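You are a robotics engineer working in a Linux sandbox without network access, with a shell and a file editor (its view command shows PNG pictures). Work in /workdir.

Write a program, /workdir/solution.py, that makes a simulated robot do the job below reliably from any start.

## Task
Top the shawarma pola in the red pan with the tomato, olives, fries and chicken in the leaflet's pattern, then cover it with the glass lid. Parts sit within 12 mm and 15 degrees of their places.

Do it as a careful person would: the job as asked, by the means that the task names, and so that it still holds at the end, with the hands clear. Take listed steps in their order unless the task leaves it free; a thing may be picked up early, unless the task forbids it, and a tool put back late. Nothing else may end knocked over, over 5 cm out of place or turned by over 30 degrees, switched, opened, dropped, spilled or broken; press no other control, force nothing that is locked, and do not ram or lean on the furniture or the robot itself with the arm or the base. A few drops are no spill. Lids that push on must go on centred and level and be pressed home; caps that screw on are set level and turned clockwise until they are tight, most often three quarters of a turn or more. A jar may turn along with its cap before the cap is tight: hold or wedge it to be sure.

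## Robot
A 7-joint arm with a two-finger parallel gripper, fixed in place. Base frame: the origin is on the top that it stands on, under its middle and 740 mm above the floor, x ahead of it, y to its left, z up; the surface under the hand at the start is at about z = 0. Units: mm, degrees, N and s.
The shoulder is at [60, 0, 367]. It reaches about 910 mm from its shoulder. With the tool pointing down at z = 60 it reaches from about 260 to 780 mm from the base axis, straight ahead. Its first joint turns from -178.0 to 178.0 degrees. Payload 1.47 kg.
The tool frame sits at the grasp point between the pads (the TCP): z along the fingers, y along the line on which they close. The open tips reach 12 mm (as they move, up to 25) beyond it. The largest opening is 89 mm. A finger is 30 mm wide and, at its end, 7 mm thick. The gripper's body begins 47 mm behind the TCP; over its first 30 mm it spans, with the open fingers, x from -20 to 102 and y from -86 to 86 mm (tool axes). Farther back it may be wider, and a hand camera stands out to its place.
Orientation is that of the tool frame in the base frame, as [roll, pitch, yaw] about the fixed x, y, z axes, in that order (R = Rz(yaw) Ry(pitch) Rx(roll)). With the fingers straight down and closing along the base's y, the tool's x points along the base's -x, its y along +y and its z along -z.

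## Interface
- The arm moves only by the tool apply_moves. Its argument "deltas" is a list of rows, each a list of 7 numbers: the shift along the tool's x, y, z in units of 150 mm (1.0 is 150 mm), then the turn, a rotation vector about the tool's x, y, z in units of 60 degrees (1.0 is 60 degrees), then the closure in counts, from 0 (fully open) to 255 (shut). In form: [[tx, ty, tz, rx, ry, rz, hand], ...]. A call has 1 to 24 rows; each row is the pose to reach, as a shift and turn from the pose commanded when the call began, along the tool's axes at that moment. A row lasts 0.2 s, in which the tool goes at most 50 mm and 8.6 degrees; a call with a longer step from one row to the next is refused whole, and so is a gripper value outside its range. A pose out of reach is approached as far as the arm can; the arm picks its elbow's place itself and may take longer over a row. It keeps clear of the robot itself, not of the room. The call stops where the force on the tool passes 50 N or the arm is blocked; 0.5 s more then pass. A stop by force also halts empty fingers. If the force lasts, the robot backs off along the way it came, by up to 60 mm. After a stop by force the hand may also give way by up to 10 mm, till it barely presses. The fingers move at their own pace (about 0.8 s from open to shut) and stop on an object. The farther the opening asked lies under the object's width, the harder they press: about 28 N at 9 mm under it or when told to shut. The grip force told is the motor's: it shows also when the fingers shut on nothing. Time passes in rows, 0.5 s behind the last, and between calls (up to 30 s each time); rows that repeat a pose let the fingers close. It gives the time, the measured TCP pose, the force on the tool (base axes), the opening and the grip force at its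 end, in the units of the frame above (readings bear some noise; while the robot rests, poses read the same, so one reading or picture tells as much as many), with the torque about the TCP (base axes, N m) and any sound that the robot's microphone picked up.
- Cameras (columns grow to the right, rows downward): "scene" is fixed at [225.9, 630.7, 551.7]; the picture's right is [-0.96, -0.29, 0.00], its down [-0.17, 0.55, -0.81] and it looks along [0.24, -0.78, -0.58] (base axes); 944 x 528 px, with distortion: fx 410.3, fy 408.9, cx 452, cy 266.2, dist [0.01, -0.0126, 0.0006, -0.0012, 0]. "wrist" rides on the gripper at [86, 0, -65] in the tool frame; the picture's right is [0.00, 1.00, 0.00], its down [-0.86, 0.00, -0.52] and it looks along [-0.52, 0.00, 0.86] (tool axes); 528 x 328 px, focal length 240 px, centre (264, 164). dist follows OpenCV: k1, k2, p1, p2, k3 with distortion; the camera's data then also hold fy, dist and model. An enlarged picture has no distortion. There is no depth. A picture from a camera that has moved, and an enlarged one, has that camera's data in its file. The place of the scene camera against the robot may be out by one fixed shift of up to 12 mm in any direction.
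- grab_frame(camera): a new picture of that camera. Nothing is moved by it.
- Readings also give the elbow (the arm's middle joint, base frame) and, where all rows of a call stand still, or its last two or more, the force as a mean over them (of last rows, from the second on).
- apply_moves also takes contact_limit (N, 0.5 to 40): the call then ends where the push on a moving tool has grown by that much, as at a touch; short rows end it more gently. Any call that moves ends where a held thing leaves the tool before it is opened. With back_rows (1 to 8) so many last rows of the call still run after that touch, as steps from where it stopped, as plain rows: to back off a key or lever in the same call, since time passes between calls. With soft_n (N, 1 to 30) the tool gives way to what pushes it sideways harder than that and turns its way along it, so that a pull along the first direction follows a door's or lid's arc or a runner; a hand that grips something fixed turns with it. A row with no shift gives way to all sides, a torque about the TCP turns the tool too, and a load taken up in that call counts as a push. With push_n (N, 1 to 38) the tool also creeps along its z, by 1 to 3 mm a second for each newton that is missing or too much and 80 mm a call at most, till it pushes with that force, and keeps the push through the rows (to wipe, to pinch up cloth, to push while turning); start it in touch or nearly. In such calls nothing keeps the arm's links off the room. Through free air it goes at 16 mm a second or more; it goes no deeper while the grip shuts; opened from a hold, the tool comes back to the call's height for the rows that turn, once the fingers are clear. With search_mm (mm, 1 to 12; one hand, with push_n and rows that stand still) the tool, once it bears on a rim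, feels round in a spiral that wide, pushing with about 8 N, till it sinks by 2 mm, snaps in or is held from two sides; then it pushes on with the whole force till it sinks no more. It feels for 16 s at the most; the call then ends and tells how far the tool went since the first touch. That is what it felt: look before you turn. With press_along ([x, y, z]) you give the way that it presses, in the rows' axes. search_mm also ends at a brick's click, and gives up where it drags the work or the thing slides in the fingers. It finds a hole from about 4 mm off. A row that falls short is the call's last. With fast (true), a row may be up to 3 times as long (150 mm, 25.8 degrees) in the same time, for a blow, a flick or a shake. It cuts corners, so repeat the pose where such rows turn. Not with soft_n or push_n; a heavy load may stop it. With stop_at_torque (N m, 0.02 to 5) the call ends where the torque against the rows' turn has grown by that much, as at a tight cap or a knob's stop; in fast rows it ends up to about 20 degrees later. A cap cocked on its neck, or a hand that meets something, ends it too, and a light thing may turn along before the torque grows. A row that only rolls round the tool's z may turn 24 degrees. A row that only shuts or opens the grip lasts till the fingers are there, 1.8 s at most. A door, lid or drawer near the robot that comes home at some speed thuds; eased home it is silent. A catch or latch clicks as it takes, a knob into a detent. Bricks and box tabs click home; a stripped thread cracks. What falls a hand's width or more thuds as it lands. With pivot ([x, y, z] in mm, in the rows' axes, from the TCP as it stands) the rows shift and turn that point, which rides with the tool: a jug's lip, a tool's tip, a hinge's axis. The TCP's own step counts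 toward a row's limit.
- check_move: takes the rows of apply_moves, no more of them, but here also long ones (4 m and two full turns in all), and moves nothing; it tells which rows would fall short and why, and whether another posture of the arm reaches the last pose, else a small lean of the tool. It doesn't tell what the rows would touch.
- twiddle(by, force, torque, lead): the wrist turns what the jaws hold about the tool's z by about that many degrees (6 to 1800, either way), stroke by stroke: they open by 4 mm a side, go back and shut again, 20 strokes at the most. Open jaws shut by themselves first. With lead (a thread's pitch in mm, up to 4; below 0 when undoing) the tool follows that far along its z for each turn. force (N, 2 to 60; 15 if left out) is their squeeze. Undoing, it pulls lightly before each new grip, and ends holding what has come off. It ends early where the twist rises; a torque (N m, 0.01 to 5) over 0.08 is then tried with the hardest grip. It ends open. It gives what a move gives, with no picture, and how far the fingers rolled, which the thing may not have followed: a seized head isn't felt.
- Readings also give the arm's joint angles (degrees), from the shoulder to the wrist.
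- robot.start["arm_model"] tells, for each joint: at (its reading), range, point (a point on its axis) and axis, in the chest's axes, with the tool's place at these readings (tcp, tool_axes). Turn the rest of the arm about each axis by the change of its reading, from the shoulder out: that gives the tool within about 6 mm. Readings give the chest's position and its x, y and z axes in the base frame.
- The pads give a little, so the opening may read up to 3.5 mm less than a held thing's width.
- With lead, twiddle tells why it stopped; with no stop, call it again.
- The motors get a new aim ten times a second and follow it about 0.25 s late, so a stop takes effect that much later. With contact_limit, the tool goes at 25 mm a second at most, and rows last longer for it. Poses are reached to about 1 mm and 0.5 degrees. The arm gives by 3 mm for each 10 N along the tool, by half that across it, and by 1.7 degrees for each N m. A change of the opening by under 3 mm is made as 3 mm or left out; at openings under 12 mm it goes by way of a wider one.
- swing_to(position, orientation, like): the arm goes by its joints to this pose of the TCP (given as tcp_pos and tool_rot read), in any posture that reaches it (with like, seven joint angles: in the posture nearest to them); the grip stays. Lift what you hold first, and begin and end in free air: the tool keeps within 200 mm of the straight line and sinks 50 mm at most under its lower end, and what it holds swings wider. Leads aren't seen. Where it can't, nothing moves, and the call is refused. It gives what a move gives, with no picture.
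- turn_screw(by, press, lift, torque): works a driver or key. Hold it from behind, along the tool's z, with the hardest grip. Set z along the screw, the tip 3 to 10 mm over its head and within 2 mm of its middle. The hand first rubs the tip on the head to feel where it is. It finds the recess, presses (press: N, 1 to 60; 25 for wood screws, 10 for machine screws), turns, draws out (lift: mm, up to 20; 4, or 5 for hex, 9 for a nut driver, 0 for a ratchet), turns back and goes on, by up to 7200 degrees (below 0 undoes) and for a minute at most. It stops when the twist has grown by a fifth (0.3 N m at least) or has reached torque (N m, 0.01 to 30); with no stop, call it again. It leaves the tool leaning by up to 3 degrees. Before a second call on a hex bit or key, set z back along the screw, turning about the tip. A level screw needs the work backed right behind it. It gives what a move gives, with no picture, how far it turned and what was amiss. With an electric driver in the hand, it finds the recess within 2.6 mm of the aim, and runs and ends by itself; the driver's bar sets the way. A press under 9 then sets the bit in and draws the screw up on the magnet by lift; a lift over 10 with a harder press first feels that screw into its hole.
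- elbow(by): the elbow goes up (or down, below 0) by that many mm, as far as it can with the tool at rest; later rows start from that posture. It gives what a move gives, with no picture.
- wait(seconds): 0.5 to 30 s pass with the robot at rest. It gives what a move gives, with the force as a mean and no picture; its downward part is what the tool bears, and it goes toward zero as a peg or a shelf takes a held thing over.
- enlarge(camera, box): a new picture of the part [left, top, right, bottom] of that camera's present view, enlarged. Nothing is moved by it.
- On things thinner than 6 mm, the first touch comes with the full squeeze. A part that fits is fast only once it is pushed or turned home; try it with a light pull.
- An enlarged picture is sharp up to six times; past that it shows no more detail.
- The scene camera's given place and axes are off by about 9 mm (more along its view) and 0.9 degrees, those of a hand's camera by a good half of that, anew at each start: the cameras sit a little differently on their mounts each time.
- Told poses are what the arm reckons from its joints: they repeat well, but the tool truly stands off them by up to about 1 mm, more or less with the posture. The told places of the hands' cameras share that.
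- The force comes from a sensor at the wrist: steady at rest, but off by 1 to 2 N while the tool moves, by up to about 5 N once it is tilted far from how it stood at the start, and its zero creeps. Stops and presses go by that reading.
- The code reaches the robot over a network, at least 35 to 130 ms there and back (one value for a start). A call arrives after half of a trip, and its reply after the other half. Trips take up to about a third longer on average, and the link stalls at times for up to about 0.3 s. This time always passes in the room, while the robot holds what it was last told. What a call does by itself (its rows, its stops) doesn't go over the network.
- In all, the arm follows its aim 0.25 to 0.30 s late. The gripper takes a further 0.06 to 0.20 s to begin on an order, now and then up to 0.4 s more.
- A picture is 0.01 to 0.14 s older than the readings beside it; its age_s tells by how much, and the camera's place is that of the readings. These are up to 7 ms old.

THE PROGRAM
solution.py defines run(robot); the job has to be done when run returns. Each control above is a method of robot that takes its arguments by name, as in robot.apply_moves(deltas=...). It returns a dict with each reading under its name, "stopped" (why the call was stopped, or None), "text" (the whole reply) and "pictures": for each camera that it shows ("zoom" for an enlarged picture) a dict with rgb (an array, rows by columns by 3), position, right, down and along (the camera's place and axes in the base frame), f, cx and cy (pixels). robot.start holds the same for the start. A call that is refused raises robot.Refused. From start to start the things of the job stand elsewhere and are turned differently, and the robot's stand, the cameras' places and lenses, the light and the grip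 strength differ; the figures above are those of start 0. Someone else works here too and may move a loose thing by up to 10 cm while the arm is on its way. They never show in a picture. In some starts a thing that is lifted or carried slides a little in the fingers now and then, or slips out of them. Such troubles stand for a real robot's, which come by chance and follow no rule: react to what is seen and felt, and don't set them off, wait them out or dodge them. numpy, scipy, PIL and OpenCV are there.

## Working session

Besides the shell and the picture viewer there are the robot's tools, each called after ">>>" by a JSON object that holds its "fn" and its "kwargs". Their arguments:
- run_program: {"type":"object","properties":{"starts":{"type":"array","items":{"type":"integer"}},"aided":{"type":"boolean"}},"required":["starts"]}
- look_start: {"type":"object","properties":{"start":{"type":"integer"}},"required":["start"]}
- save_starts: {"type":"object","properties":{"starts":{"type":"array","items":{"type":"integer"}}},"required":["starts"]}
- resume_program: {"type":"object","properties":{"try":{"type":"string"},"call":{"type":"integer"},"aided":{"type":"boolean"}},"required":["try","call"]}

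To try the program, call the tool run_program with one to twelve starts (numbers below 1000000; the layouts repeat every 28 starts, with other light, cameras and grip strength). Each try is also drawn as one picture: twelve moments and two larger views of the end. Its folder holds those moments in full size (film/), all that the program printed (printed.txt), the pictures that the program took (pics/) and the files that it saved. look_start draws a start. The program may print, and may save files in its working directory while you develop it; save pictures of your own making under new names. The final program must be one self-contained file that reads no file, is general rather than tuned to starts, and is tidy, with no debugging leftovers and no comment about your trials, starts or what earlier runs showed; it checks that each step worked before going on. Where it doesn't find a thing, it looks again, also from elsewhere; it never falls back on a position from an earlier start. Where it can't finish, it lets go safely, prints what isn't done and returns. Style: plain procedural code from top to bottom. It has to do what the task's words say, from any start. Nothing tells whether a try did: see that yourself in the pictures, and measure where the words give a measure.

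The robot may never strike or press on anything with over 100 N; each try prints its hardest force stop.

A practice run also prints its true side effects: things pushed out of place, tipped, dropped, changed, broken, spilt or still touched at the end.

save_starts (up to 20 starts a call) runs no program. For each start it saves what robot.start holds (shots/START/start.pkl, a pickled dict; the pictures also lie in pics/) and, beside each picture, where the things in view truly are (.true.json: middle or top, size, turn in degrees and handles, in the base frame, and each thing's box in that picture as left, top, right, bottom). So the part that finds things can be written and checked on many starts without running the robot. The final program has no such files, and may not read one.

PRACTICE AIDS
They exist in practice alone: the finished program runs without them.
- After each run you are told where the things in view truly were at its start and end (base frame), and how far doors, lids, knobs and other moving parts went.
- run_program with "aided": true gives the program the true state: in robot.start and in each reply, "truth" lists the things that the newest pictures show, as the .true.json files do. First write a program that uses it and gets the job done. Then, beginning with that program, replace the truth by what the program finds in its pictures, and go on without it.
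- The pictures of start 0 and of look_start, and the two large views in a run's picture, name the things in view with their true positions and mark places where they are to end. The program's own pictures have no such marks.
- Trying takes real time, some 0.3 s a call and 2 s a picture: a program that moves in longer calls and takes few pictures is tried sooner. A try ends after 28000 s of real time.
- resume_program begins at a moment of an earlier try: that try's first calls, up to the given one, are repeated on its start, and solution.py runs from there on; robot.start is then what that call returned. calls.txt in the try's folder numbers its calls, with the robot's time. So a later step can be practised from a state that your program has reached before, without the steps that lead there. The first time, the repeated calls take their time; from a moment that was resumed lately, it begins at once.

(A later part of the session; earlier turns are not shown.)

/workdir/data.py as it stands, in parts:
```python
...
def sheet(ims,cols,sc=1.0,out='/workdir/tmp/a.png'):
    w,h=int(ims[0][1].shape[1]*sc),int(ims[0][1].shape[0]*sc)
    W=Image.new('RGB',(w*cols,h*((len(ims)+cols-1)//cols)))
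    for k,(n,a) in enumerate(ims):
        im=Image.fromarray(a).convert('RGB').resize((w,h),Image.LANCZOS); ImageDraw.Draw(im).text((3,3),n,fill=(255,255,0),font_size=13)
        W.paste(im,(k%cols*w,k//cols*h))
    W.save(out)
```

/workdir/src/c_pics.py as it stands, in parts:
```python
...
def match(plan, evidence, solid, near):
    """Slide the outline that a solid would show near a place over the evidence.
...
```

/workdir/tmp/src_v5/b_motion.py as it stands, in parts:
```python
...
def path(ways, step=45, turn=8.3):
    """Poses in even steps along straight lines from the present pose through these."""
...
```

>>> {"fn": "run_program", "kwargs": {"starts": [180,181,182,183,184,185,186,187,188,189,190,191]}}

```text
start 180: the program ran to its end; ended at 611 s after 503 calls; force stops 0; side effects: none; picture: runs/033_start180/film.png
truly, at the start (base frame, mm): red nonstick pan middle [553.0, -45.0, 38.0], turned -180.0 degrees; glass lid middle [907.0, -60.0, 40.0], turned 30.0 degrees; french fry middle [391.0, -117.0, 16.0], turned 111.0 degrees; chicken piece middle [348.0, -43.0, 18.0], turned -180.0 degrees; olive ring middle [402.0, 102.0, 15.0], turned -13.0 degrees; french fry middle [223.0, -180.0, 16.0], turned -175.0 degrees; chicken piece middle [273.0, -43.0, 18.0], turned 165.0 degrees; olive ring middle [392.0, -44.0, 15.0], turned -118.0 degrees; french fry middle [328.0, -138.0, 16.0], turned -179.0 degrees; chicken piece middle [198.0, -43.0, 18.0], turned 176.0 degrees; olive ring middle [301.0, 84.0, 15.0], turned 82.0 degrees; french fry middle [223.0, -138.0, 16.0], turned -177.0 degrees; chicken piece middle [338.0, 39.0, 18.0], turned -105.0 degrees; olive ring middle [250.0, 66.0, 15.0], turned -18.0 degrees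; french fry middle [328.0, -96.0, 16.0], turned -176.0 degrees; chicken piece middle [273.0, 11.0, 18.0], turned -178.0 degrees
truly, at the end (base frame, mm): red nonstick pan middle [553.0, -45.0, 38.0], turned 180.0 degrees; glass lid middle [553.0, -44.0, 89.0], turned 30.0 degrees; french fry middle [612.0, -10.0, 36.0], turned -150.0 degrees; chicken piece middle [640.0, -45.0, 38.0], turned 90.0 degrees; olive ring middle [578.0, -88.0, 35.0], turned -15.0 degrees; french fry middle [495.0, -78.0, 36.0], turned -150.0 degrees; chicken piece middle [463.0, -44.0, 38.0], turned -89.0 degrees; olive ring middle [577.0, -1.0, 35.0], turned -117.0 degrees; french fry middle [551.0, 23.0, 36.0], turned -90.0 degrees; chicken piece middle [509.0, 33.0, 38.0], turned -149.0 degrees; olive ring middle [529.0, -87.0, 35.0], turned 78.0 degrees; french fry middle [491.0, -10.0, 36.0], turned 150.0 degrees; chicken piece middle [596.0, 33.0, 38.0], turned 150.0 degrees; olive ring middle [601.0, -44.0, 35.0], turned -15.0 degrees; french fry middle [611.0, -78.0, 36.0], turned 150.0 degrees; chicken piece middle [507.0, -120.0, 38.0], turned -30.0 degrees
The pola is topped and covered.

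start 181: the program ran to its end; ended at 610 s after 469 calls; force stops 0; side effects: none; picture: runs/033_start181/film.png
truly, at the start (base frame, mm): red nonstick pan middle [557.0, -41.0, 38.0], turned 180.0 degrees; glass lid middle [876.0, -5.0, 40.0], turned -81.0 degrees; french fry middle [284.0, -210.0, 16.0], turned -86.0 degrees; chicken piece middle [222.0, 137.0, 15.0], turned 100.0 degrees; olive ring middle [417.0, 74.0, 15.0], turned 0.0 degrees; french fry middle [226.0, -176.0, 16.0], turned -175.0 degrees; chicken piece middle [316.0, -55.0, 18.0], turned 4.0 degrees; olive ring middle [292.0, 118.0, 15.0], turned 170.0 degrees; french fry middle [332.0, -134.0, 16.0], turned -179.0 degrees; chicken piece middle [202.0, -38.0, 18.0], turned 175.0 degrees; olive ring middle [324.0, 42.0, 15.0], turned 53.0 degrees; french fry middle [227.0, -134.0, 16.0], turned -177.0 degrees; chicken piece middle [378.0, -26.0, 18.0], turned 27.0 degrees; olive ring middle [267.0, 86.0, 15.0], turned 0.0 degrees; french fry middle [332.0, -92.0, 16.0], turned -176.0 degrees; chicken piece middle [277.0, 15.0, 18.0], turned -179.0 degrees
truly, at the end (base frame, mm): red nonstick pan middle [557.0, -41.0, 38.0], turned 180.0 degrees; glass lid middle [557.0, -40.0, 89.0], turned -82.0 degrees; french fry middle [557.0, 27.0, 36.0], turned -90.0 degrees; chicken piece middle [470.0, -37.0, 38.0], turned -92.0 degrees; olive ring middle [582.0, -83.0, 35.0], turned 0.0 degrees; french fry middle [498.0, -76.0, 36.0], turned -150.0 degrees; chicken piece middle [601.0, 36.0, 38.0], turned 150.0 degrees; olive ring middle [532.0, -83.0, 35.0], turned 170.0 degrees; french fry middle [615.0, -75.0, 36.0], turned 150.0 degrees; chicken piece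 middle [512.0, -117.0, 38.0], turned -29.0 degrees; olive ring middle [606.0, -40.0, 35.0], turned 52.0 degrees; french fry middle [498.0, -7.0, 36.0], turned 150.0 degrees; chicken piece middle [645.0, -41.0, 38.0], turned 90.0 degrees; olive ring middle [582.0, 2.0, 35.0], turned 0.0 degrees; french fry middle [614.0, -7.0, 36.0], turned -150.0 degrees; olive ring middle [533.0, 2.0, 35.0], turned 0.0 degrees
The pola is topped and covered.

start 182: the program ran to its end; ended at 612 s after 444 calls; force stops 0; side effects: none; picture: runs/033_start182/film.png
truly, at the start (base frame, mm): red nonstick pan middle [553.0, -45.0, 38.0], turned -180.0 degrees; glass lid middle [895.0, 18.0, 40.0], turned 148.0 degrees; french fry middle [288.0, -367.0, 6.0], turned 42.0 degrees; chicken piece middle [365.0, -46.0, 18.0], turned 178.0 degrees; olive ring middle [395.0, 18.0, 15.0], turned 100.0 degrees; french fry middle [223.0, -180.0, 16.0], turned -175.0 degrees; chicken piece middle [273.0, -43.0, 18.0], turned 165.0 degrees; olive ring middle [379.0, 70.0, 15.0], turned -44.0 degrees; french fry middle [309.0, -156.0, 16.0], turned 53.0 degrees; chicken piece middle [198.0, -43.0, 18.0], turned 176.0 degrees; olive ring middle [313.0, 70.0, 15.0], turned 0.0 degrees; french fry middle [223.0, -138.0, 16.0], turned -177.0 degrees; chicken piece middle [348.0, 11.0, 18.0], turned 168.0 degrees; olive ring middle [265.0, 107.0, 15.0], turned -36.0 degrees; french fry middle [328.0, -96.0, 16.0], turned -176.0 degrees; chicken piece middle [273.0, 11.0, 18.0], turned -178.0 degrees
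truly, at the end (base frame, mm): red nonstick pan middle [553.0, -45.0, 38.0], turned -180.0 degrees; glass lid middle [552.0, -46.0, 89.0], turned 149.0 degrees; french fry middle [553.0, -115.0, 36.0], turned 90.0 degrees; chicken piece middle [642.0, -45.0, 38.0], turned 90.0 degrees; olive ring middle [602.0, -45.0, 35.0], turned 99.0 degrees; french fry middle [493.0, -12.0, 36.0], turned 150.0 degrees; chicken piece middle [597.0, 30.0, 38.0], turned 150.0 degrees; french fry middle [612.0, -79.0, 36.0], turned -30.0 degrees; chicken piece middle [509.0, 31.0, 38.0], turned -150.0 degrees; olive ring middle [576.0, -3.0, 35.0], turned 1.0 degrees; french fry middle [495.0, -80.0, 36.0], turned 30.0 degrees; olive ring middle [528.0, -88.0, 35.0], turned -39.0 degrees; french fry middle [611.0, -13.0, 36.0], turned -150.0 degrees; chicken piece middle [509.0, -121.0, 38.0], turned -30.0 degrees; olive ring middle [528.0, -2.0, 35.0], turned 137.0 degrees; french fry middle [553.0, 22.0, 36.0], turned 90.0 degrees
The pola is topped and covered.

start 183: the program ran to its end; ended at 566 s after 436 calls; force stops 0; side effects: none; picture: runs/033_start183/film.png
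truly, at the start (base frame, mm): red nonstick pan middle [553.0, -45.0, 38.0], turned -180.0 degrees; glass lid middle [843.0, -65.0, 40.0], turned 180.0 degrees; french fry middle [294.0, -286.0, 6.0], turned 102.0 degrees; chicken piece middle [362.0, 68.0, 18.0], turned -63.0 degrees; olive ring middle [392.0, -21.0, 15.0], turned 113.0 degrees; french fry middle [223.0, -180.0, 16.0], turned -175.0 degrees; chicken piece middle [306.0, -57.0, 18.0], turned 179.0 degrees; olive ring middle [401.0, -78.0, 15.0], turned -15.0 degrees; french fry middle [328.0, -138.0, 16.0], turned -179.0 degrees; chicken piece middle [198.0, -43.0, 18.0], turned 176.0 degrees; olive ring middle [309.0, 108.0, 15.0], turned 77.0 degrees; french fry middle [223.0, -138.0, 16.0], turned -177.0 degrees; chicken piece middle [358.0, 121.0, 18.0], turned 158.0 degrees; olive ring middle [214.0, 115.0, 15.0], turned 90.0 degrees; french fry middle [328.0, -96.0, 16.0], turned -176.0 degrees; chicken piece middle [279.0, 31.0, 18.0], turned -125.0 degrees
truly, at the end (base frame, mm): red nonstick pan middle [553.0, -45.0, 38.0], turned -180.0 degrees; glass lid middle [553.0, -47.0, 89.0], turned -180.0 degrees; french fry middle [492.0, -12.0, 36.0], turned 150.0 degrees; chicken piece middle [597.0, -122.0, 38.0], turned 30.0 degrees; olive ring middle [577.0, -88.0, 35.0], turned 111.0 degrees; french fry middle [493.0, -80.0, 36.0], turned -150.0 degrees; chicken piece middle [640.0, -44.0, 38.0], turned 90.0 degrees; olive ring middle [601.0, -45.0, 35.0], turned -15.0 degrees; french fry middle [611.0, -79.0, 36.0], turned 150.0 degrees; chicken piece middle [509.0, 32.0, 38.0], turned -150.0 degrees; olive ring middle [528.0, -89.0, 35.0], turned 75.0 degrees; french fry middle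 [552.0, -113.0, 36.0], turned 90.0 degrees; chicken piece middle [510.0, -124.0, 38.0], turned -30.0 degrees; olive ring middle [502.0, -45.0, 35.0], turned 90.0 degrees; french fry middle [611.0, -12.0, 36.0], turned -150.0 degrees; chicken piece middle [596.0, 31.0, 38.0], turned 150.0 degrees
The pola is topped and covered.

start 184: the program ran to its end; ended at 603 s after 468 calls; force stops 0; side effects: none; picture: runs/033_start184/film.png
truly, at the start (base frame, mm): red nonstick pan middle [556.0, -38.0, 38.0], turned 180.0 degrees; glass lid middle [846.0, -60.0, 40.0], turned 180.0 degrees; french fry middle [219.0, -254.0, 6.0], turned 163.0 degrees; chicken piece middle [351.0, -34.0, 18.0], turned -180.0 degrees; olive ring middle [416.0, 78.0, 15.0], turned 0.0 degrees; french fry middle [225.0, -171.0, 16.0], turned -176.0 degrees; chicken piece middle [299.0, 64.0, 18.0], turned -90.0 degrees; olive ring middle [404.0, -27.0, 15.0], turned -15.0 degrees; french fry middle [330.0, -129.0, 16.0], turned -179.0 degrees; chicken piece middle [201.0, -34.0, 18.0], turned 175.0 degrees; olive ring middle [330.0, 109.0, 15.0], turned -112.0 degrees; french fry middle [225.0, -129.0, 16.0], turned -177.0 degrees; chicken piece middle [351.0, 20.0, 18.0], turned 168.0 degrees; olive ring middle [266.0, 91.0, 15.0], turned 0.0 degrees; french fry middle [330.0, -87.0, 16.0], turned -177.0 degrees; chicken piece middle [276.0, 20.0, 18.0], turned -179.0 degrees
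truly, at the end (base frame, mm): red nonstick pan middle [556.0, -38.0, 38.0], turned 180.0 degrees; glass lid middle [554.0, -38.0, 89.0], turned -180.0 degrees; french fry middle [555.0, -105.0, 36.0], turned 89.0 degrees; chicken piece middle [644.0, -39.0, 38.0], turned 90.0 degrees; olive ring middle [580.0, -80.0, 35.0], turned -1.0 degrees; french fry middle [496.0, -3.0, 36.0], turned 150.0 degrees; chicken piece middle [600.0, 38.0, 38.0], turned 149.0 degrees; olive ring middle [604.0, -39.0, 35.0], turned -15.0 degrees; french fry middle [612.0, -71.0, 36.0], turned 149.0 degrees; chicken piece middle [511.0, 39.0, 38.0], turned -148.0 degrees; olive ring middle [529.0, -81.0, 35.0], turned -109.0 degrees; french fry middle [497.0, -72.0, 36.0], turned -151.0 degrees; chicken piece middle [599.0, -113.0, 38.0], turned 29.0 degrees; olive ring middle [580.0, 5.0, 35.0], turned -1.0 degrees; french fry middle [615.0, -5.0, 36.0], turned -150.0 degrees; chicken piece middle [467.0, -36.0, 38.0], turned -90.0 degrees
The pola is topped and covered.

start 185: the program ran to its end; ended at 588 s after 434 calls; force stops 0; side effects: none; picture: runs/033_start185/film.png
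truly, at the start (base frame, mm): red nonstick pan middle [560.0, -31.0, 38.0], turned -180.0 degrees; glass lid middle [905.0, 26.0, 40.0], turned 22.0 degrees; french fry middle [329.0, -186.0, 16.0], turned -71.0 degrees; chicken piece middle [403.0, -43.0, 18.0], turned -152.0 degrees; olive ring middle [320.0, 133.0, 15.0], turned 180.0 degrees; french fry middle [231.0, -167.0, 16.0], turned -175.0 degrees; chicken piece middle [280.0, -30.0, 18.0], turned 165.0 degrees; olive ring middle [409.0, 83.0, 15.0], turned -6.0 degrees; french fry middle [336.0, -124.0, 16.0], turned -179.0 degrees; chicken piece middle [205.0, -30.0, 18.0], turned 176.0 degrees; olive ring middle [294.0, 61.0, 15.0], turned 172.0 degrees; french fry middle [231.0, -125.0, 16.0], turned -177.0 degrees; chicken piece middle [355.0, 25.0, 18.0], turned 168.0 degrees; olive ring middle [270.0, 95.0, 15.0], turned 0.0 degrees; french fry middle [336.0, -82.0, 16.0], turned -176.0 degrees; chicken piece middle [280.0, 24.0, 18.0], turned -178.0 degrees
truly, at the end (base frame, mm): red nonstick pan middle [561.0, -31.0, 38.0], turned -180.0 degrees; glass lid middle [560.0, -31.0, 89.0], turned 22.0 degrees; french fry middle [560.0, 39.0, 36.0], turned -90.0 degrees; chicken piece middle [649.0, -29.0, 38.0], turned 91.0 degrees; olive ring middle [536.0, -73.0, 35.0], turned 180.0 degrees; french fry middle [501.0, -65.0, 36.0], turned -150.0 degrees; chicken piece middle [604.0, 45.0, 38.0], turned 151.0 degrees; olive ring middle [586.0, -73.0, 35.0], turned -8.0 degrees; french fry middle [620.0, -63.0, 36.0], turned 151.0 degrees; chicken piece middle [518.0, 47.0, 38.0], turned -150.0 degrees; olive ring middle [609.0, -29.0, 35.0], turned 170.0 degrees; french fry middle [503.0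, 2.0, 36.0], turned 150.0 degrees; chicken piece middle [605.0, -106.0, 38.0], turned 30.0 degrees; olive ring middle [586.0, 12.0, 35.0], turned 1.0 degrees; french fry middle [618.0, 5.0, 36.0], turned -149.0 degrees; chicken piece middle [518.0, -107.0, 38.0], turned -29.0 degrees
The pola is topped and covered.

start 186: the program ran to its end; ended at 666 s after 483 calls; force stops 0; side effects: none; picture: runs/033_start186/film.png
truly, at the start (base frame, mm): red nonstick pan middle [553.0, -45.0, 38.0], turned -180.0 degrees; glass lid middle [872.0, 3.0, 40.0], turned -3.0 degrees; french fry middle [275.0, -240.0, 6.0], turned -18.0 degrees; chicken piece middle [367.0, 123.0, 18.0], turned -89.0 degrees; olive ring middle [378.0, 83.0, 15.0], turned 90.0 degrees; french fry middle [223.0, -180.0, 16.0], turned -175.0 degrees; chicken piece middle [298.0, -20.0, 18.0], turned 161.0 degrees; olive ring middle [402.0, -53.0, 15.0], turned 41.0 degrees; french fry middle [328.0, -138.0, 16.0], turned -179.0 degrees; chicken piece middle [222.0, -32.0, 18.0], turned -152.0 degrees; olive ring middle [305.0, 94.0, 15.0], turned -12.0 degrees; french fry middle [223.0, -138.0, 16.0], turned -177.0 degrees; chicken piece middle [243.0, 159.0, 8.0], turned 6.0 degrees; olive ring middle [263.0, 82.0, 15.0], turned 0.0 degrees; french fry middle [328.0, -96.0, 16.0], turned -176.0 degrees; chicken piece middle [313.0, 28.0, 18.0], turned 164.0 degrees
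truly, at the end (base frame, mm): red nonstick pan middle [553.0, -45.0, 38.0], turned -180.0 degrees; glass lid middle [552.0, -45.0, 89.0], turned -4.0 degrees; french fry middle [492.0, -11.0, 36.0], turned 150.0 degrees; chicken piece middle [597.0, -120.0, 38.0], turned 29.0 degrees; olive ring middle [577.0, -87.0, 35.0], turned 90.0 degrees; french fry middle [495.0, -79.0, 36.0], turned -150.0 degrees; chicken piece middle [596.0, 32.0, 38.0], turned 150.0 degrees; olive ring middle [601.0, -45.0, 35.0], turned 45.0 degrees; french fry middle [611.0, -78.0, 36.0], turned 150.0 degrees; chicken piece middle [507.0, -120.0, 38.0], turned -30.0 degrees; olive ring middle [527.0, -87.0, 35.0], turned -14.0 degrees; french fry middle [553.0, -112.0, 36.0], turned 90.0 degrees; chicken piece middle [464.0, -46.0, 38.0], turned -90.0 degrees; olive ring middle [575.0, -2.0, 35.0], turned 1.0 degrees; french fry middle [610.0, -10.0, 36.0], turned -150.0 degrees; chicken piece middle [640.0, -44.0, 38.0], turned 91.0 degrees
The pola is topped and covered.

start 187: the program ran to its end; ended at 606 s after 467 calls; force stops 0; side effects: none; picture: runs/033_start187/film.png
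truly, at the start (base frame, mm): red nonstick pan middle [553.0, -45.0, 38.0], turned -180.0 degrees; glass lid middle [897.0, -28.0, 40.0], turned 164.0 degrees; french fry middle [314.0, -377.0, 6.0], turned -72.0 degrees; chicken piece middle [320.0, 136.0, 14.0], turned -98.0 degrees; olive ring middle [402.0, 95.0, 15.0], turned 25.0 degrees; french fry middle [223.0, -180.0, 16.0], turned -175.0 degrees; chicken piece middle [273.0, -43.0, 18.0], turned 165.0 degrees; olive ring middle [389.0, 135.0, 9.0], turned 69.0 degrees; french fry middle [328.0, -138.0, 16.0], turned -179.0 degrees; chicken piece middle [228.0, -46.0, 18.0], turned 82.0 degrees; olive ring middle [333.0, 70.0, 15.0], turned 121.0 degrees; french fry middle [223.0, -138.0, 16.0], turned -177.0 degrees; chicken piece middle [377.0, 16.0, 18.0], turned -115.0 degrees; olive ring middle [244.0, 18.0, 15.0], turned -179.0 degrees; french fry middle [328.0, -96.0, 16.0], turned -176.0 degrees; chicken piece middle [293.0, 3.0, 18.0], turned 23.0 degrees
truly, at the end (base frame, mm): red nonstick pan middle [553.0, -45.0, 38.0], turned 180.0 degrees; glass lid middle [552.0, -44.0, 89.0], turned 165.0 degrees; french fry middle [493.0, -80.0, 36.0], turned 31.0 degrees; chicken piece middle [511.0, -124.0, 38.0], turned -31.0 degrees; olive ring middle [578.0, -87.0, 35.0], turned 24.0 degrees; french fry middle [493.0, -11.0, 36.0], turned 151.0 degrees; chicken piece middle [597.0, 32.0, 38.0], turned 151.0 degrees; olive ring middle [602.0, -44.0, 35.0], turned 76.0 degrees; french fry middle [610.0, -77.0, 36.0], turned 150.0 degrees; chicken piece middle [508.0, 32.0, 38.0], turned -150.0 degrees; olive ring middle [577.0, -2.0, 35.0], turned 121.0 degrees; french fry middle [553.0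, 22.0, 36.0], turned 91.0 degrees; chicken piece middle [641.0, -44.0, 38.0], turned 91.0 degrees; olive ring middle [530.0, -2.0, 35.0], turned -163.0 degrees; french fry middle [610.0, -10.0, 36.0], turned -149.0 degrees; chicken piece middle [598.0, -121.0, 38.0], turned 31.0 degrees
The pola is topped and covered.

start 188: the program ran to its end; ended at 726 s after 656 calls; force stops 0; side effects: none; picture: runs/033_start188/film.png
truly, at the start (base frame, mm): red nonstick pan middle [553.0, -45.0, 38.0], turned -180.0 degrees; glass lid middle [909.0, -31.0, 40.0], turned 158.0 degrees; french fry middle [193.0, -299.0, 6.0], turned 133.0 degrees; chicken piece middle [348.0, -43.0, 18.0], turned -180.0 degrees; olive ring middle [413.0, 70.0, 15.0], turned 0.0 degrees; french fry middle [223.0, -180.0, 16.0], turned -175.0 degrees; chicken piece middle [273.0, -43.0, 18.0], turned 165.0 degrees; olive ring middle [400.0, 133.0, 10.0], turned -160.0 degrees; french fry middle [328.0, -138.0, 16.0], turned -179.0 degrees; chicken piece middle [206.0, 106.0, 18.0], turned -151.0 degrees; olive ring middle [316.0, 103.0, 15.0], turned -6.0 degrees; french fry middle [223.0, -138.0, 16.0], turned -177.0 degrees; chicken piece middle [390.0, 1.0, 18.0], turned 96.0 degrees; olive ring middle [226.0, 62.0, 15.0], turned 8.0 degrees; french fry middle [314.0, 19.0, 16.0], turned 89.0 degrees; chicken piece middle [273.0, 11.0, 18.0], turned -178.0 degrees
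truly, at the end (base frame, mm): red nonstick pan middle [553.0, -45.0, 38.0], turned 180.0 degrees; glass lid middle [553.0, -46.0, 89.0], turned 157.0 degrees; french fry middle [494.0, -10.0, 36.0], turned 150.0 degrees; olive ring middle [576.0, -87.0, 35.0], turned 0.0 degrees; french fry middle [552.0, -113.0, 36.0], turned 90.0 degrees; chicken piece middle [596.0, 33.0, 38.0], turned 150.0 degrees; olive ring middle [601.0, -44.0, 35.0], turned -157.0 degrees; french fry middle [611.0, -11.0, 36.0], turned -150.0 degrees; chicken piece middle [464.0, -44.0, 38.0], turned -90.0 degrees; olive ring middle [528.0, -87.0, 35.0], turned -2.0 degrees; french fry middle [612.0, -79.0, 36.0], turned 150.0 degrees; chicken piece middle [641.0, -45.0, 38.0], turned 90.0 degrees; olive ring middle [504.0, -45.0, 35.0], turned 5.0 degrees; french fry middle [494.0, -79.0, 36.0], turned 30.0 degrees; chicken piece middle [509.0, -121.0, 38.0], turned -30.0 degrees; olive ring middle [577.0, -1.0, 35.0], turned 90.0 degrees
The pola is topped and covered.

start 189: the program ran to its end; ended at 603 s after 468 calls; force stops 0; side effects: none; picture: runs/033_start189/film.png
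truly, at the start (base frame, mm): red nonstick pan middle [555.0, -54.0, 38.0], turned 179.0 degrees; glass lid middle [909.0, -17.0, 40.0], turned 85.0 degrees; french fry middle [293.0, -235.0, 13.0], turned 80.0 degrees; chicken piece middle [390.0, 3.0, 18.0], turned 126.0 degrees; olive ring middle [347.0, 13.0, 15.0], turned 174.0 degrees; french fry middle [222.0, -182.0, 16.0], turned -176.0 degrees; chicken piece middle [337.0, -51.0, 18.0], turned -88.0 degrees; olive ring middle [410.0, 47.0, 15.0], turned -1.0 degrees; french fry middle [328.0, -142.0, 16.0], turned 180.0 degrees; chicken piece middle [200.0, -44.0, 18.0], turned 174.0 degrees; olive ring middle [317.0, 86.0, 15.0], turned 41.0 degrees; french fry middle [223.0, -140.0, 16.0], turned -178.0 degrees; chicken piece middle [370.0, 128.0, 15.0], turned 127.0 degrees; olive ring middle [247.0, 113.0, 15.0], turned -49.0 degrees; french fry middle [329.0, -100.0, 16.0], turned -177.0 degrees; chicken piece middle [276.0, 8.0, 18.0], turned -180.0 degrees
truly, at the end (base frame, mm): red nonstick pan middle [555.0, -54.0, 38.0], turned 179.0 degrees; glass lid middle [555.0, -53.0, 89.0], turned 85.0 degrees; french fry middle [557.0, 15.0, 36.0], turned 89.0 degrees; chicken piece middle [644.0, -55.0, 38.0], turned 90.0 degrees; olive ring middle [604.0, -55.0, 35.0], turned 171.0 degrees; french fry middle [496.0, -86.0, 36.0], turned -151.0 degrees; chicken piece middle [601.0, 23.0, 38.0], turned 149.0 degrees; olive ring middle [580.0, -96.0, 35.0], turned -1.0 degrees; french fry middle [613.0, -89.0, 36.0], turned 149.0 degrees; chicken piece middle [513.0, 24.0, 38.0], turned -151.0 degrees; olive ring middle [581.0, -10.0, 35.0], turned 42.0 degrees; french fry middle [497.0, -19.0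, 36.0], turned 149.0 degrees; chicken piece middle [510.0, -128.0, 38.0], turned -32.0 degrees; olive ring middle [532.0, -10.0, 35.0], turned -51.0 degrees; french fry middle [614.0, -21.0, 36.0], turned -151.0 degrees; chicken piece middle [598.0, -130.0, 38.0], turned 29.0 degrees
The pola is topped and covered.

start 190: the program ran to its end; ended at 635 s after 495 calls; force stops 0; side effects: none; picture: runs/033_start190/film.png
truly, at the start (base frame, mm): red nonstick pan middle [553.0, -45.0, 38.0], turned -180.0 degrees; glass lid middle [894.0, -20.0, 40.0], turned 161.0 degrees; french fry middle [371.0, -192.0, 16.0], turned -29.0 degrees; chicken piece middle [348.0, -43.0, 18.0], turned -180.0 degrees; olive ring middle [372.0, 91.0, 15.0], turned 154.0 degrees; french fry middle [223.0, -180.0, 16.0], turned -175.0 degrees; chicken piece middle [273.0, -43.0, 18.0], turned 165.0 degrees; olive ring middle [267.0, 138.0, 9.0], turned 179.0 degrees; french fry middle [328.0, -138.0, 16.0], turned -179.0 degrees; chicken piece middle [198.0, -43.0, 18.0], turned 176.0 degrees; olive ring middle [334.0, 98.0, 15.0], turned -123.0 degrees; french fry middle [223.0, -138.0, 16.0], turned -177.0 degrees; chicken piece middle [402.0, 2.0, 18.0], turned 92.0 degrees; olive ring middle [263.0, 82.0, 15.0], turned 0.0 degrees; french fry middle [328.0, -96.0, 16.0], turned -176.0 degrees; chicken piece middle [284.0, 26.0, 18.0], turned -119.0 degrees
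truly, at the end (base frame, mm): red nonstick pan middle [633.0, -77.0, 38.0], turned -179.0 degrees; glass lid middle [632.0, -76.0, 89.0], turned 161.0 degrees; french fry middle [692.0, -41.0, 36.0], turned 32.0 degrees; chicken piece middle [678.0, -151.0, 38.0], turned 32.0 degrees; olive ring middle [658.0, -118.0, 35.0], turned 153.0 degrees; french fry middle [574.0, -113.0, 36.0], turned -148.0 degrees; chicken piece middle [677.0, 1.0, 38.0], turned 152.0 degrees; olive ring middle [584.0, -77.0, 35.0], turned -164.0 degrees; french fry middle [632.0, -9.0, 36.0], turned 91.0 degrees; chicken piece middle [588.0, -1.0, 38.0], turned -147.0 degrees; olive ring middle [681.0, -75.0, 35.0], turned -122.0 degrees; french fry middle [575.0, -45.0, 36.0], turned 151.0 degrees; chicken piece middle [720.0, -74.0, 38.0], turned 92.0 degrees; olive ring middle [656.0, -33.0, 35.0], turned 2.0 degrees; french fry middle [691.0, -108.0, 36.0], turned 152.0 degrees; chicken piece middle [591.0, -155.0, 38.0], turned -29.0 degrees
The pola is topped and covered.

start 191: the program ran to its end; ended at 637 s after 501 calls; force stops 0; side effects: none; picture: runs/033_start191/film.png
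truly, at the start (base frame, mm): red nonstick pan middle [553.0, -45.0, 38.0], turned -180.0 degrees; glass lid middle [843.0, -65.0, 40.0], turned 180.0 degrees; french fry middle [295.0, -290.0, 6.0], turned -87.0 degrees; chicken piece middle [396.0, 21.0, 18.0], turned 67.0 degrees; olive ring middle [376.0, 79.0, 15.0], turned -138.0 degrees; french fry middle [229.0, -194.0, 16.0], turned 58.0 degrees; chicken piece middle [273.0, -43.0, 18.0], turned 165.0 degrees; olive ring middle [396.0, -69.0, 15.0], turned 145.0 degrees; french fry middle [328.0, -138.0, 16.0], turned -179.0 degrees; chicken piece middle [201.0, -57.0, 18.0], turned 82.0 degrees; olive ring middle [301.0, 74.0, 15.0], turned 134.0 degrees; french fry middle [223.0, -138.0, 16.0], turned -177.0 degrees; chicken piece middle [345.0, -35.0, 18.0], turned -38.0 degrees; olive ring middle [217.0, 101.0, 15.0], turned -111.0 degrees; french fry middle [328.0, -96.0, 16.0], turned -176.0 degrees; chicken piece middle [273.0, 11.0, 18.0], turned -178.0 degrees
truly, at the end (base frame, mm): red nonstick pan middle [553.0, -45.0, 38.0], turned -180.0 degrees; glass lid middle [552.0, -45.0, 89.0], turned -180.0 degrees; french fry middle [493.0, -12.0, 36.0], turned -30.0 degrees; chicken piece middle [641.0, -44.0, 38.0], turned 91.0 degrees; olive ring middle [578.0, -86.0, 35.0], turned -137.0 degrees; french fry middle [494.0, -80.0, 36.0], turned 30.0 degrees; chicken piece middle [464.0, -45.0, 38.0], turned -90.0 degrees; olive ring middle [600.0, -45.0, 35.0], turned 144.0 degrees; french fry middle [612.0, -78.0, 36.0], turned 150.0 degrees; chicken piece middle [599.0, 33.0, 38.0], turned 151.0 degrees; olive ring middle [578.0, -1.0, 35.0], turned 135.0 degrees; french fry middle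 [554.0, -113.0, 36.0], turned 90.0 degrees; chicken piece middle [597.0, -120.0, 38.0], turned 30.0 degrees; olive ring middle [529.0, -2.0, 35.0], turned -106.0 degrees; french fry middle [611.0, -10.0, 36.0], turned -150.0 degrees; chicken piece middle [510.0, -121.0, 38.0], turned -31.0 degrees
The pola is topped and covered.
```

```bash
cd /workdir; python3 tmp/ends2.py 033 181=557,-41 184=556,-38 185=561,-31 189=555,-54 190=633,-77
```

```text
(no output)
```

View /workdir/tmp/sheet.png

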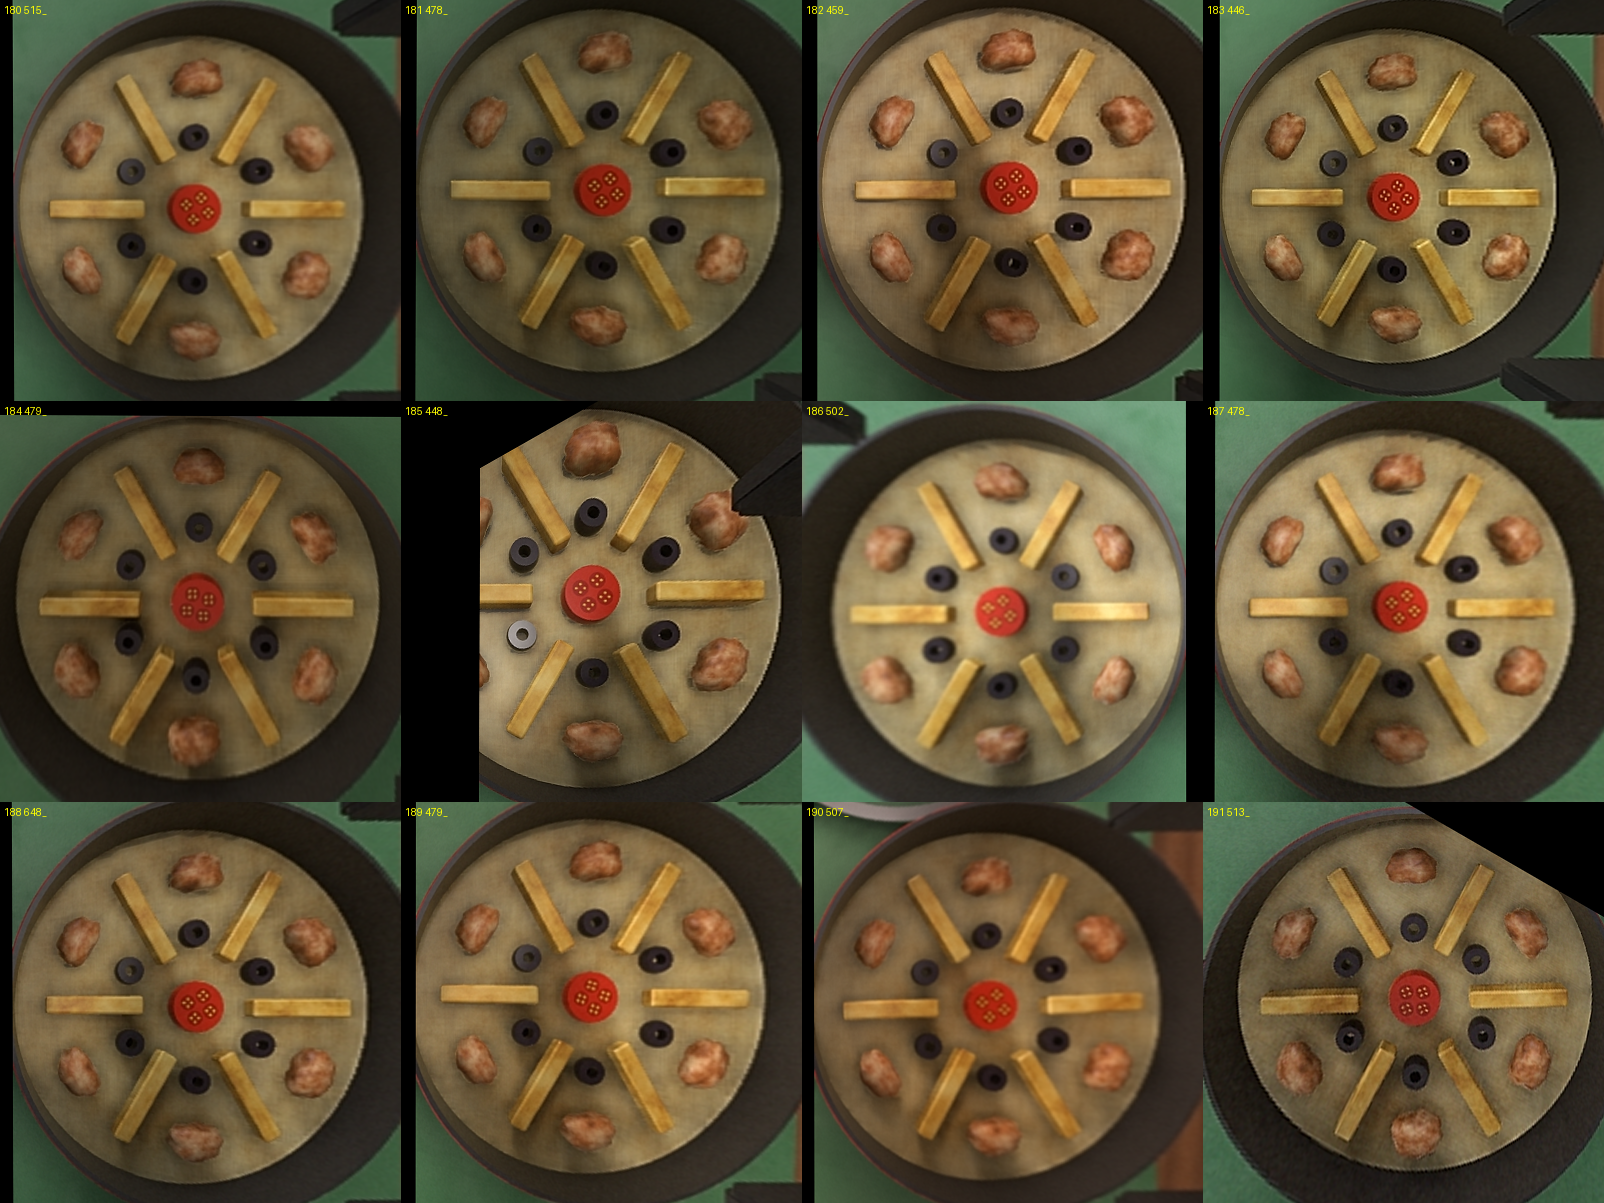

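View /workdir/runs/033_start190/film.png

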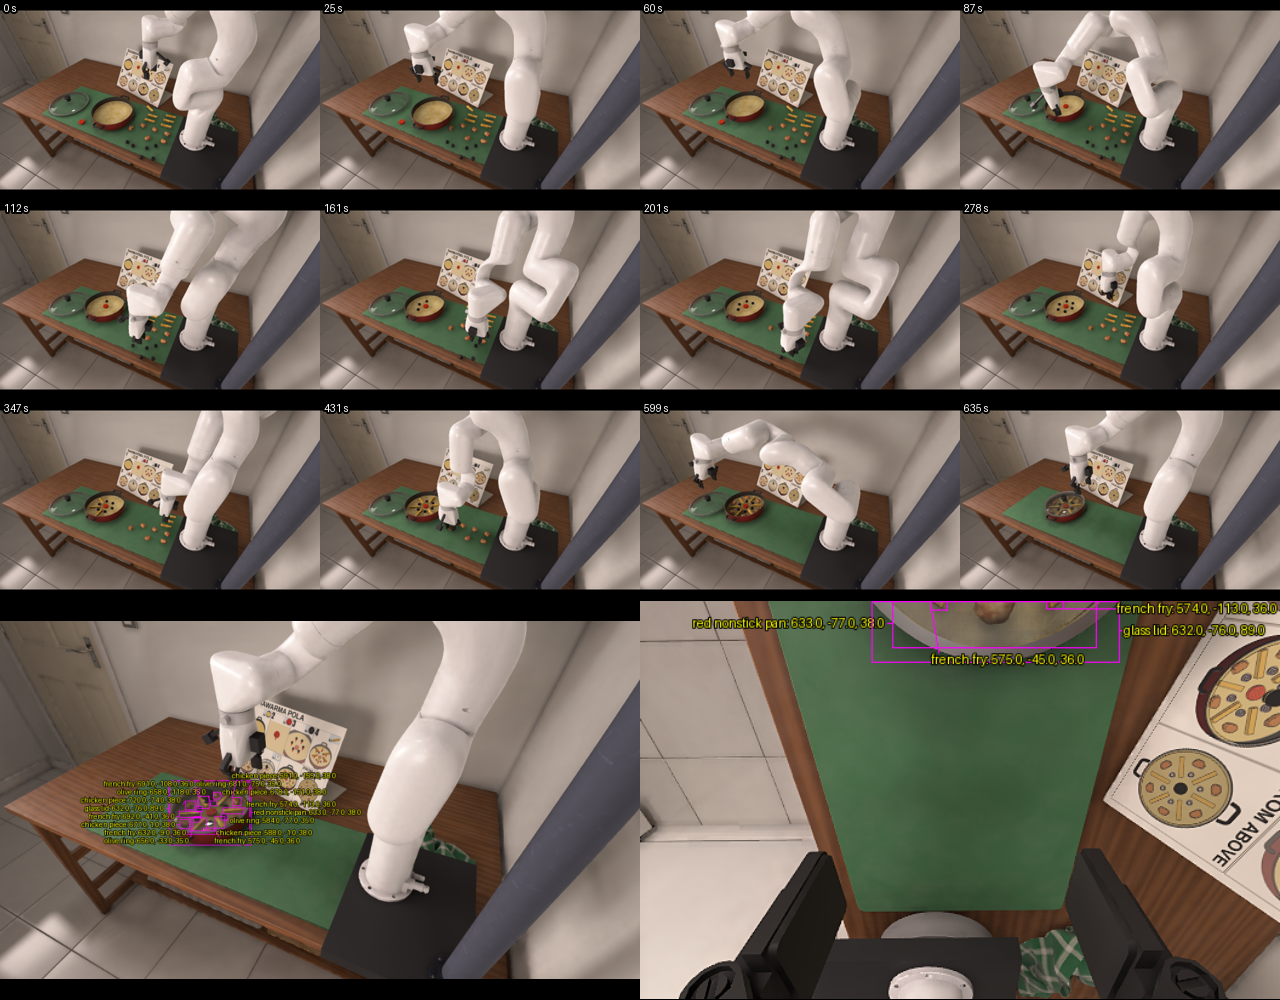

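```bash
cd /workdir && cat > tmp/sig.py <<'E'
"""compact call signature of non-dev runs: a=apply c=check g=grab z=enlarge s=swing e=elbow"""
import sys,glob,re,collections
K={'apply_moves':'a','check_move':'c','grab_frame':'g','enlarge':'z','swing_to':'s','elbow':'e'}
def load(r):
    L=[l.split() for l in open(r+'/calls.txt') if l[0].isdigit()]
    return ''.join(K[l[3]] for l in L),[float(l[1]) for l in L]
if __name__=='__main__':
  for r in sorted(glob.glob(f'runs/{sys.argv[1]}_start*'),key=lambda s:int(s.split('start')[1])):
    s,t=load(r)
    # split at each zoom; print what follows the zoom up to the next one
    parts=[(m.start(),m.group()) for m in re.finditer(r'z[^z]*',s)]
    norm=lambda p:re.sub('c+','c',p)
    ok=[i for i,p in parts if re.match(r'zca{4,6}ca{1,2}gaaac?',norm(p))]
    odd=[(round(t[i]),norm(p)) for i,p in parts if i not in ok and re.match(r'zca{3,}',norm(p))]
    print(r[-3:],'zooms',len(parts),'plain transfers',len(ok),'other moves',odd)
E
python3 tmp/sig.py 033 | cut -c1-700; echo; python3 tmp/sig.py 028 | cut -c1-500; for r in runs/028_start{85,88,94,86,87}; do echo $r; grep -E "[A-Z]{4,}" $r/log.txt | cut -c1-100 | head -8; done
```

```text
180 zooms 44 plain transfers 19 other moves [(51, 'zcaaaaacag'), (388, 'zcaaaacacagcag'), (435, 'zcaaaascagcag')]
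181 zooms 41 plain transfers 19 other moves []
182 zooms 40 plain transfers 19 other moves [(282, 'zcaaaaaascag')]
183 zooms 40 plain transfers 19 other moves []
184 zooms 41 plain transfers 19 other moves [(282, 'zcaaaaacag')]
185 zooms 39 plain transfers 19 other moves []
186 zooms 44 plain transfers 19 other moves [(520, 'zcaaaaaaaacag')]
187 zooms 43 plain transfers 19 other moves [(97, 'zcaaaaaascag'), (263, 'zcaaaacaascagcag')]
188 zooms 46 plain transfers 19 other moves [(151, 'zcaaascagcag'), (334, 'zcaaaaacag')]
189 zooms 43 plain transfers 19 other moves [(321, 'zcaaaaacag')]
190 zooms 43 plain transfers 20 other moves [(31, 'zcaaacagagagagagagagcag')]
191 zooms 43 plain transfers 20 other moves [(33, 'zcaaaacagcag'), (432, 'zcaaacagcag'), (447, 'zcaaacagcag')]

t85 zooms 47 plain transfers 19 other moves [(176, 'zcaaaacaascagcag'), (449, 'zcaaaaacag')]
t86 zooms 41 plain transfers 19 other moves [(234, 'zcaaaaacag')]
t87 zooms 100 plain transfers 20 other moves [(155, 'zcaaaaacag'), (201, 'zcaaaacagaacaaaacagcag'), (527, 'zcaaaacagaacaaaacagcag'), (567, 'zcaaaacaagagagagcaaaaacagcag'), (744, 'zcaaaacagagagagcaaaaascagcag')]
t88 zooms 57 plain transfers 20 other moves [(591, 'zcaaaacagcag')]
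t89 zooms 43 plain transfers 19 other moves []
t94 zooms 43 plain transfers 19 other moves [(51, 'zcaaaaacag')]
t99 zooms 41 plain transfers 20 other moves []
107 zooms 41 plain transfers 19 other moves []
108 zooms 44 plain transfers 19 other moves []
140 zooms 42 plain transfers 19 other moves [(440, 'zcaaaaaaaacag')]
146 zooms 45 plain transfers 18 other moves [(39, 'zcaaaacagagagagagagagcaaaacag'), (443, 'zcaaaaaaaacag')]
158 zooms 45 plain transfers 19 other moves [(114, 'zcaaacagcag'), (436, 'zcaaacagcag'), (514, 'zcaaaaaaaacag')]
runs/028_start85
 190.8 c146 LOST [503.4 -45.  106.9 -29.6  -0.4   0.2]
 459.7 c393 MISSED
runs/028_start88
 401.5 c302 REFIND PAN [ -3.7  -5.   -6.6  -0.1  -0.3   0.1 552.  -44.1] 90.0
 600.6 c472 LOST [390.9 -68.9  98.    0.    0.   -7.1]
runs/028_start94
  59.7 c45 MISSED
 528.2 c433 SEARCH fry
runs/028_start86
 242.2 c176 MISSED
runs/028_start87
 163.8 c128 MISSED
 219.8 c166 BLOCKED
 442.0 c350 REFIND PAN [  1.8  -3.  -12.8  -0.7   0.3   1.  551.6 -43.7] 89.5
 542.0 c461 BLOCKED
 593.1 c507 REFIND PAN [  1.6  -3.2 -12.5  -0.7   0.3   1.  552.2 -43.9] 89.5
 608.2 c513 SEARCH tomato
 769.8 c638 REFIND PAN [  1.6  -3.3 -12.4  -0.6   0.3   1.  552.7 -44.5] 89.5
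```

```bash
cd /workdir && cat > tmp/ev.py <<'E'
"""pictures around events of non-dev runs: ev.py run start:time ... -> row per event: view before, zoom before, next 3 pictures"""
import sys,glob; sys.path.insert(0,'tmp')
from sig import load
from PIL import Image,ImageDraw
rows=[]
for a in sys.argv[2:]:
    n,t0=a.split(':'); r=f'runs/{sys.argv[1]}_start{n}'; s,t=load(r)
    calls=[i for i,c in enumerate(s) if c in 'gz']
    fs=[f for f in sorted(glob.glob(r+'/pics/*.png'),key=lambda f:int(f.split('/')[-1].split('_')[0])) if not f.split('/')[-1].startswith('000')]
    assert len(fs)==len(calls),(len(fs),len(calls))
    k=min((j for j,i in enumerate(calls) if s[i]=='z'),key=lambda j:abs(t[calls[j]]-float(t0)))
    row=[]
    for j in range(k-1,k+4):
        im=Image.open(fs[j]).convert('RGB').resize((352,219)); ImageDraw.Draw(im).text((3,3),f'{n} t={t[calls[j]]:.0f} {fs[j].split("/")[-1]}',fill='yellow'); row.append(im)
    rows.append(row)
W=Image.new('RGB',(352*5,219*len(rows)))
for y,row in enumerate(rows):
    for x,im in enumerate(row): W.paste(im,(352*x,219*y))
W.save('tmp/sheet.png')
E
python3 tmp/ev.py 033 180:388 180:435 187:263 188:151 190:31 191:33 191:432 191:447
```

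```text
(no output)
```

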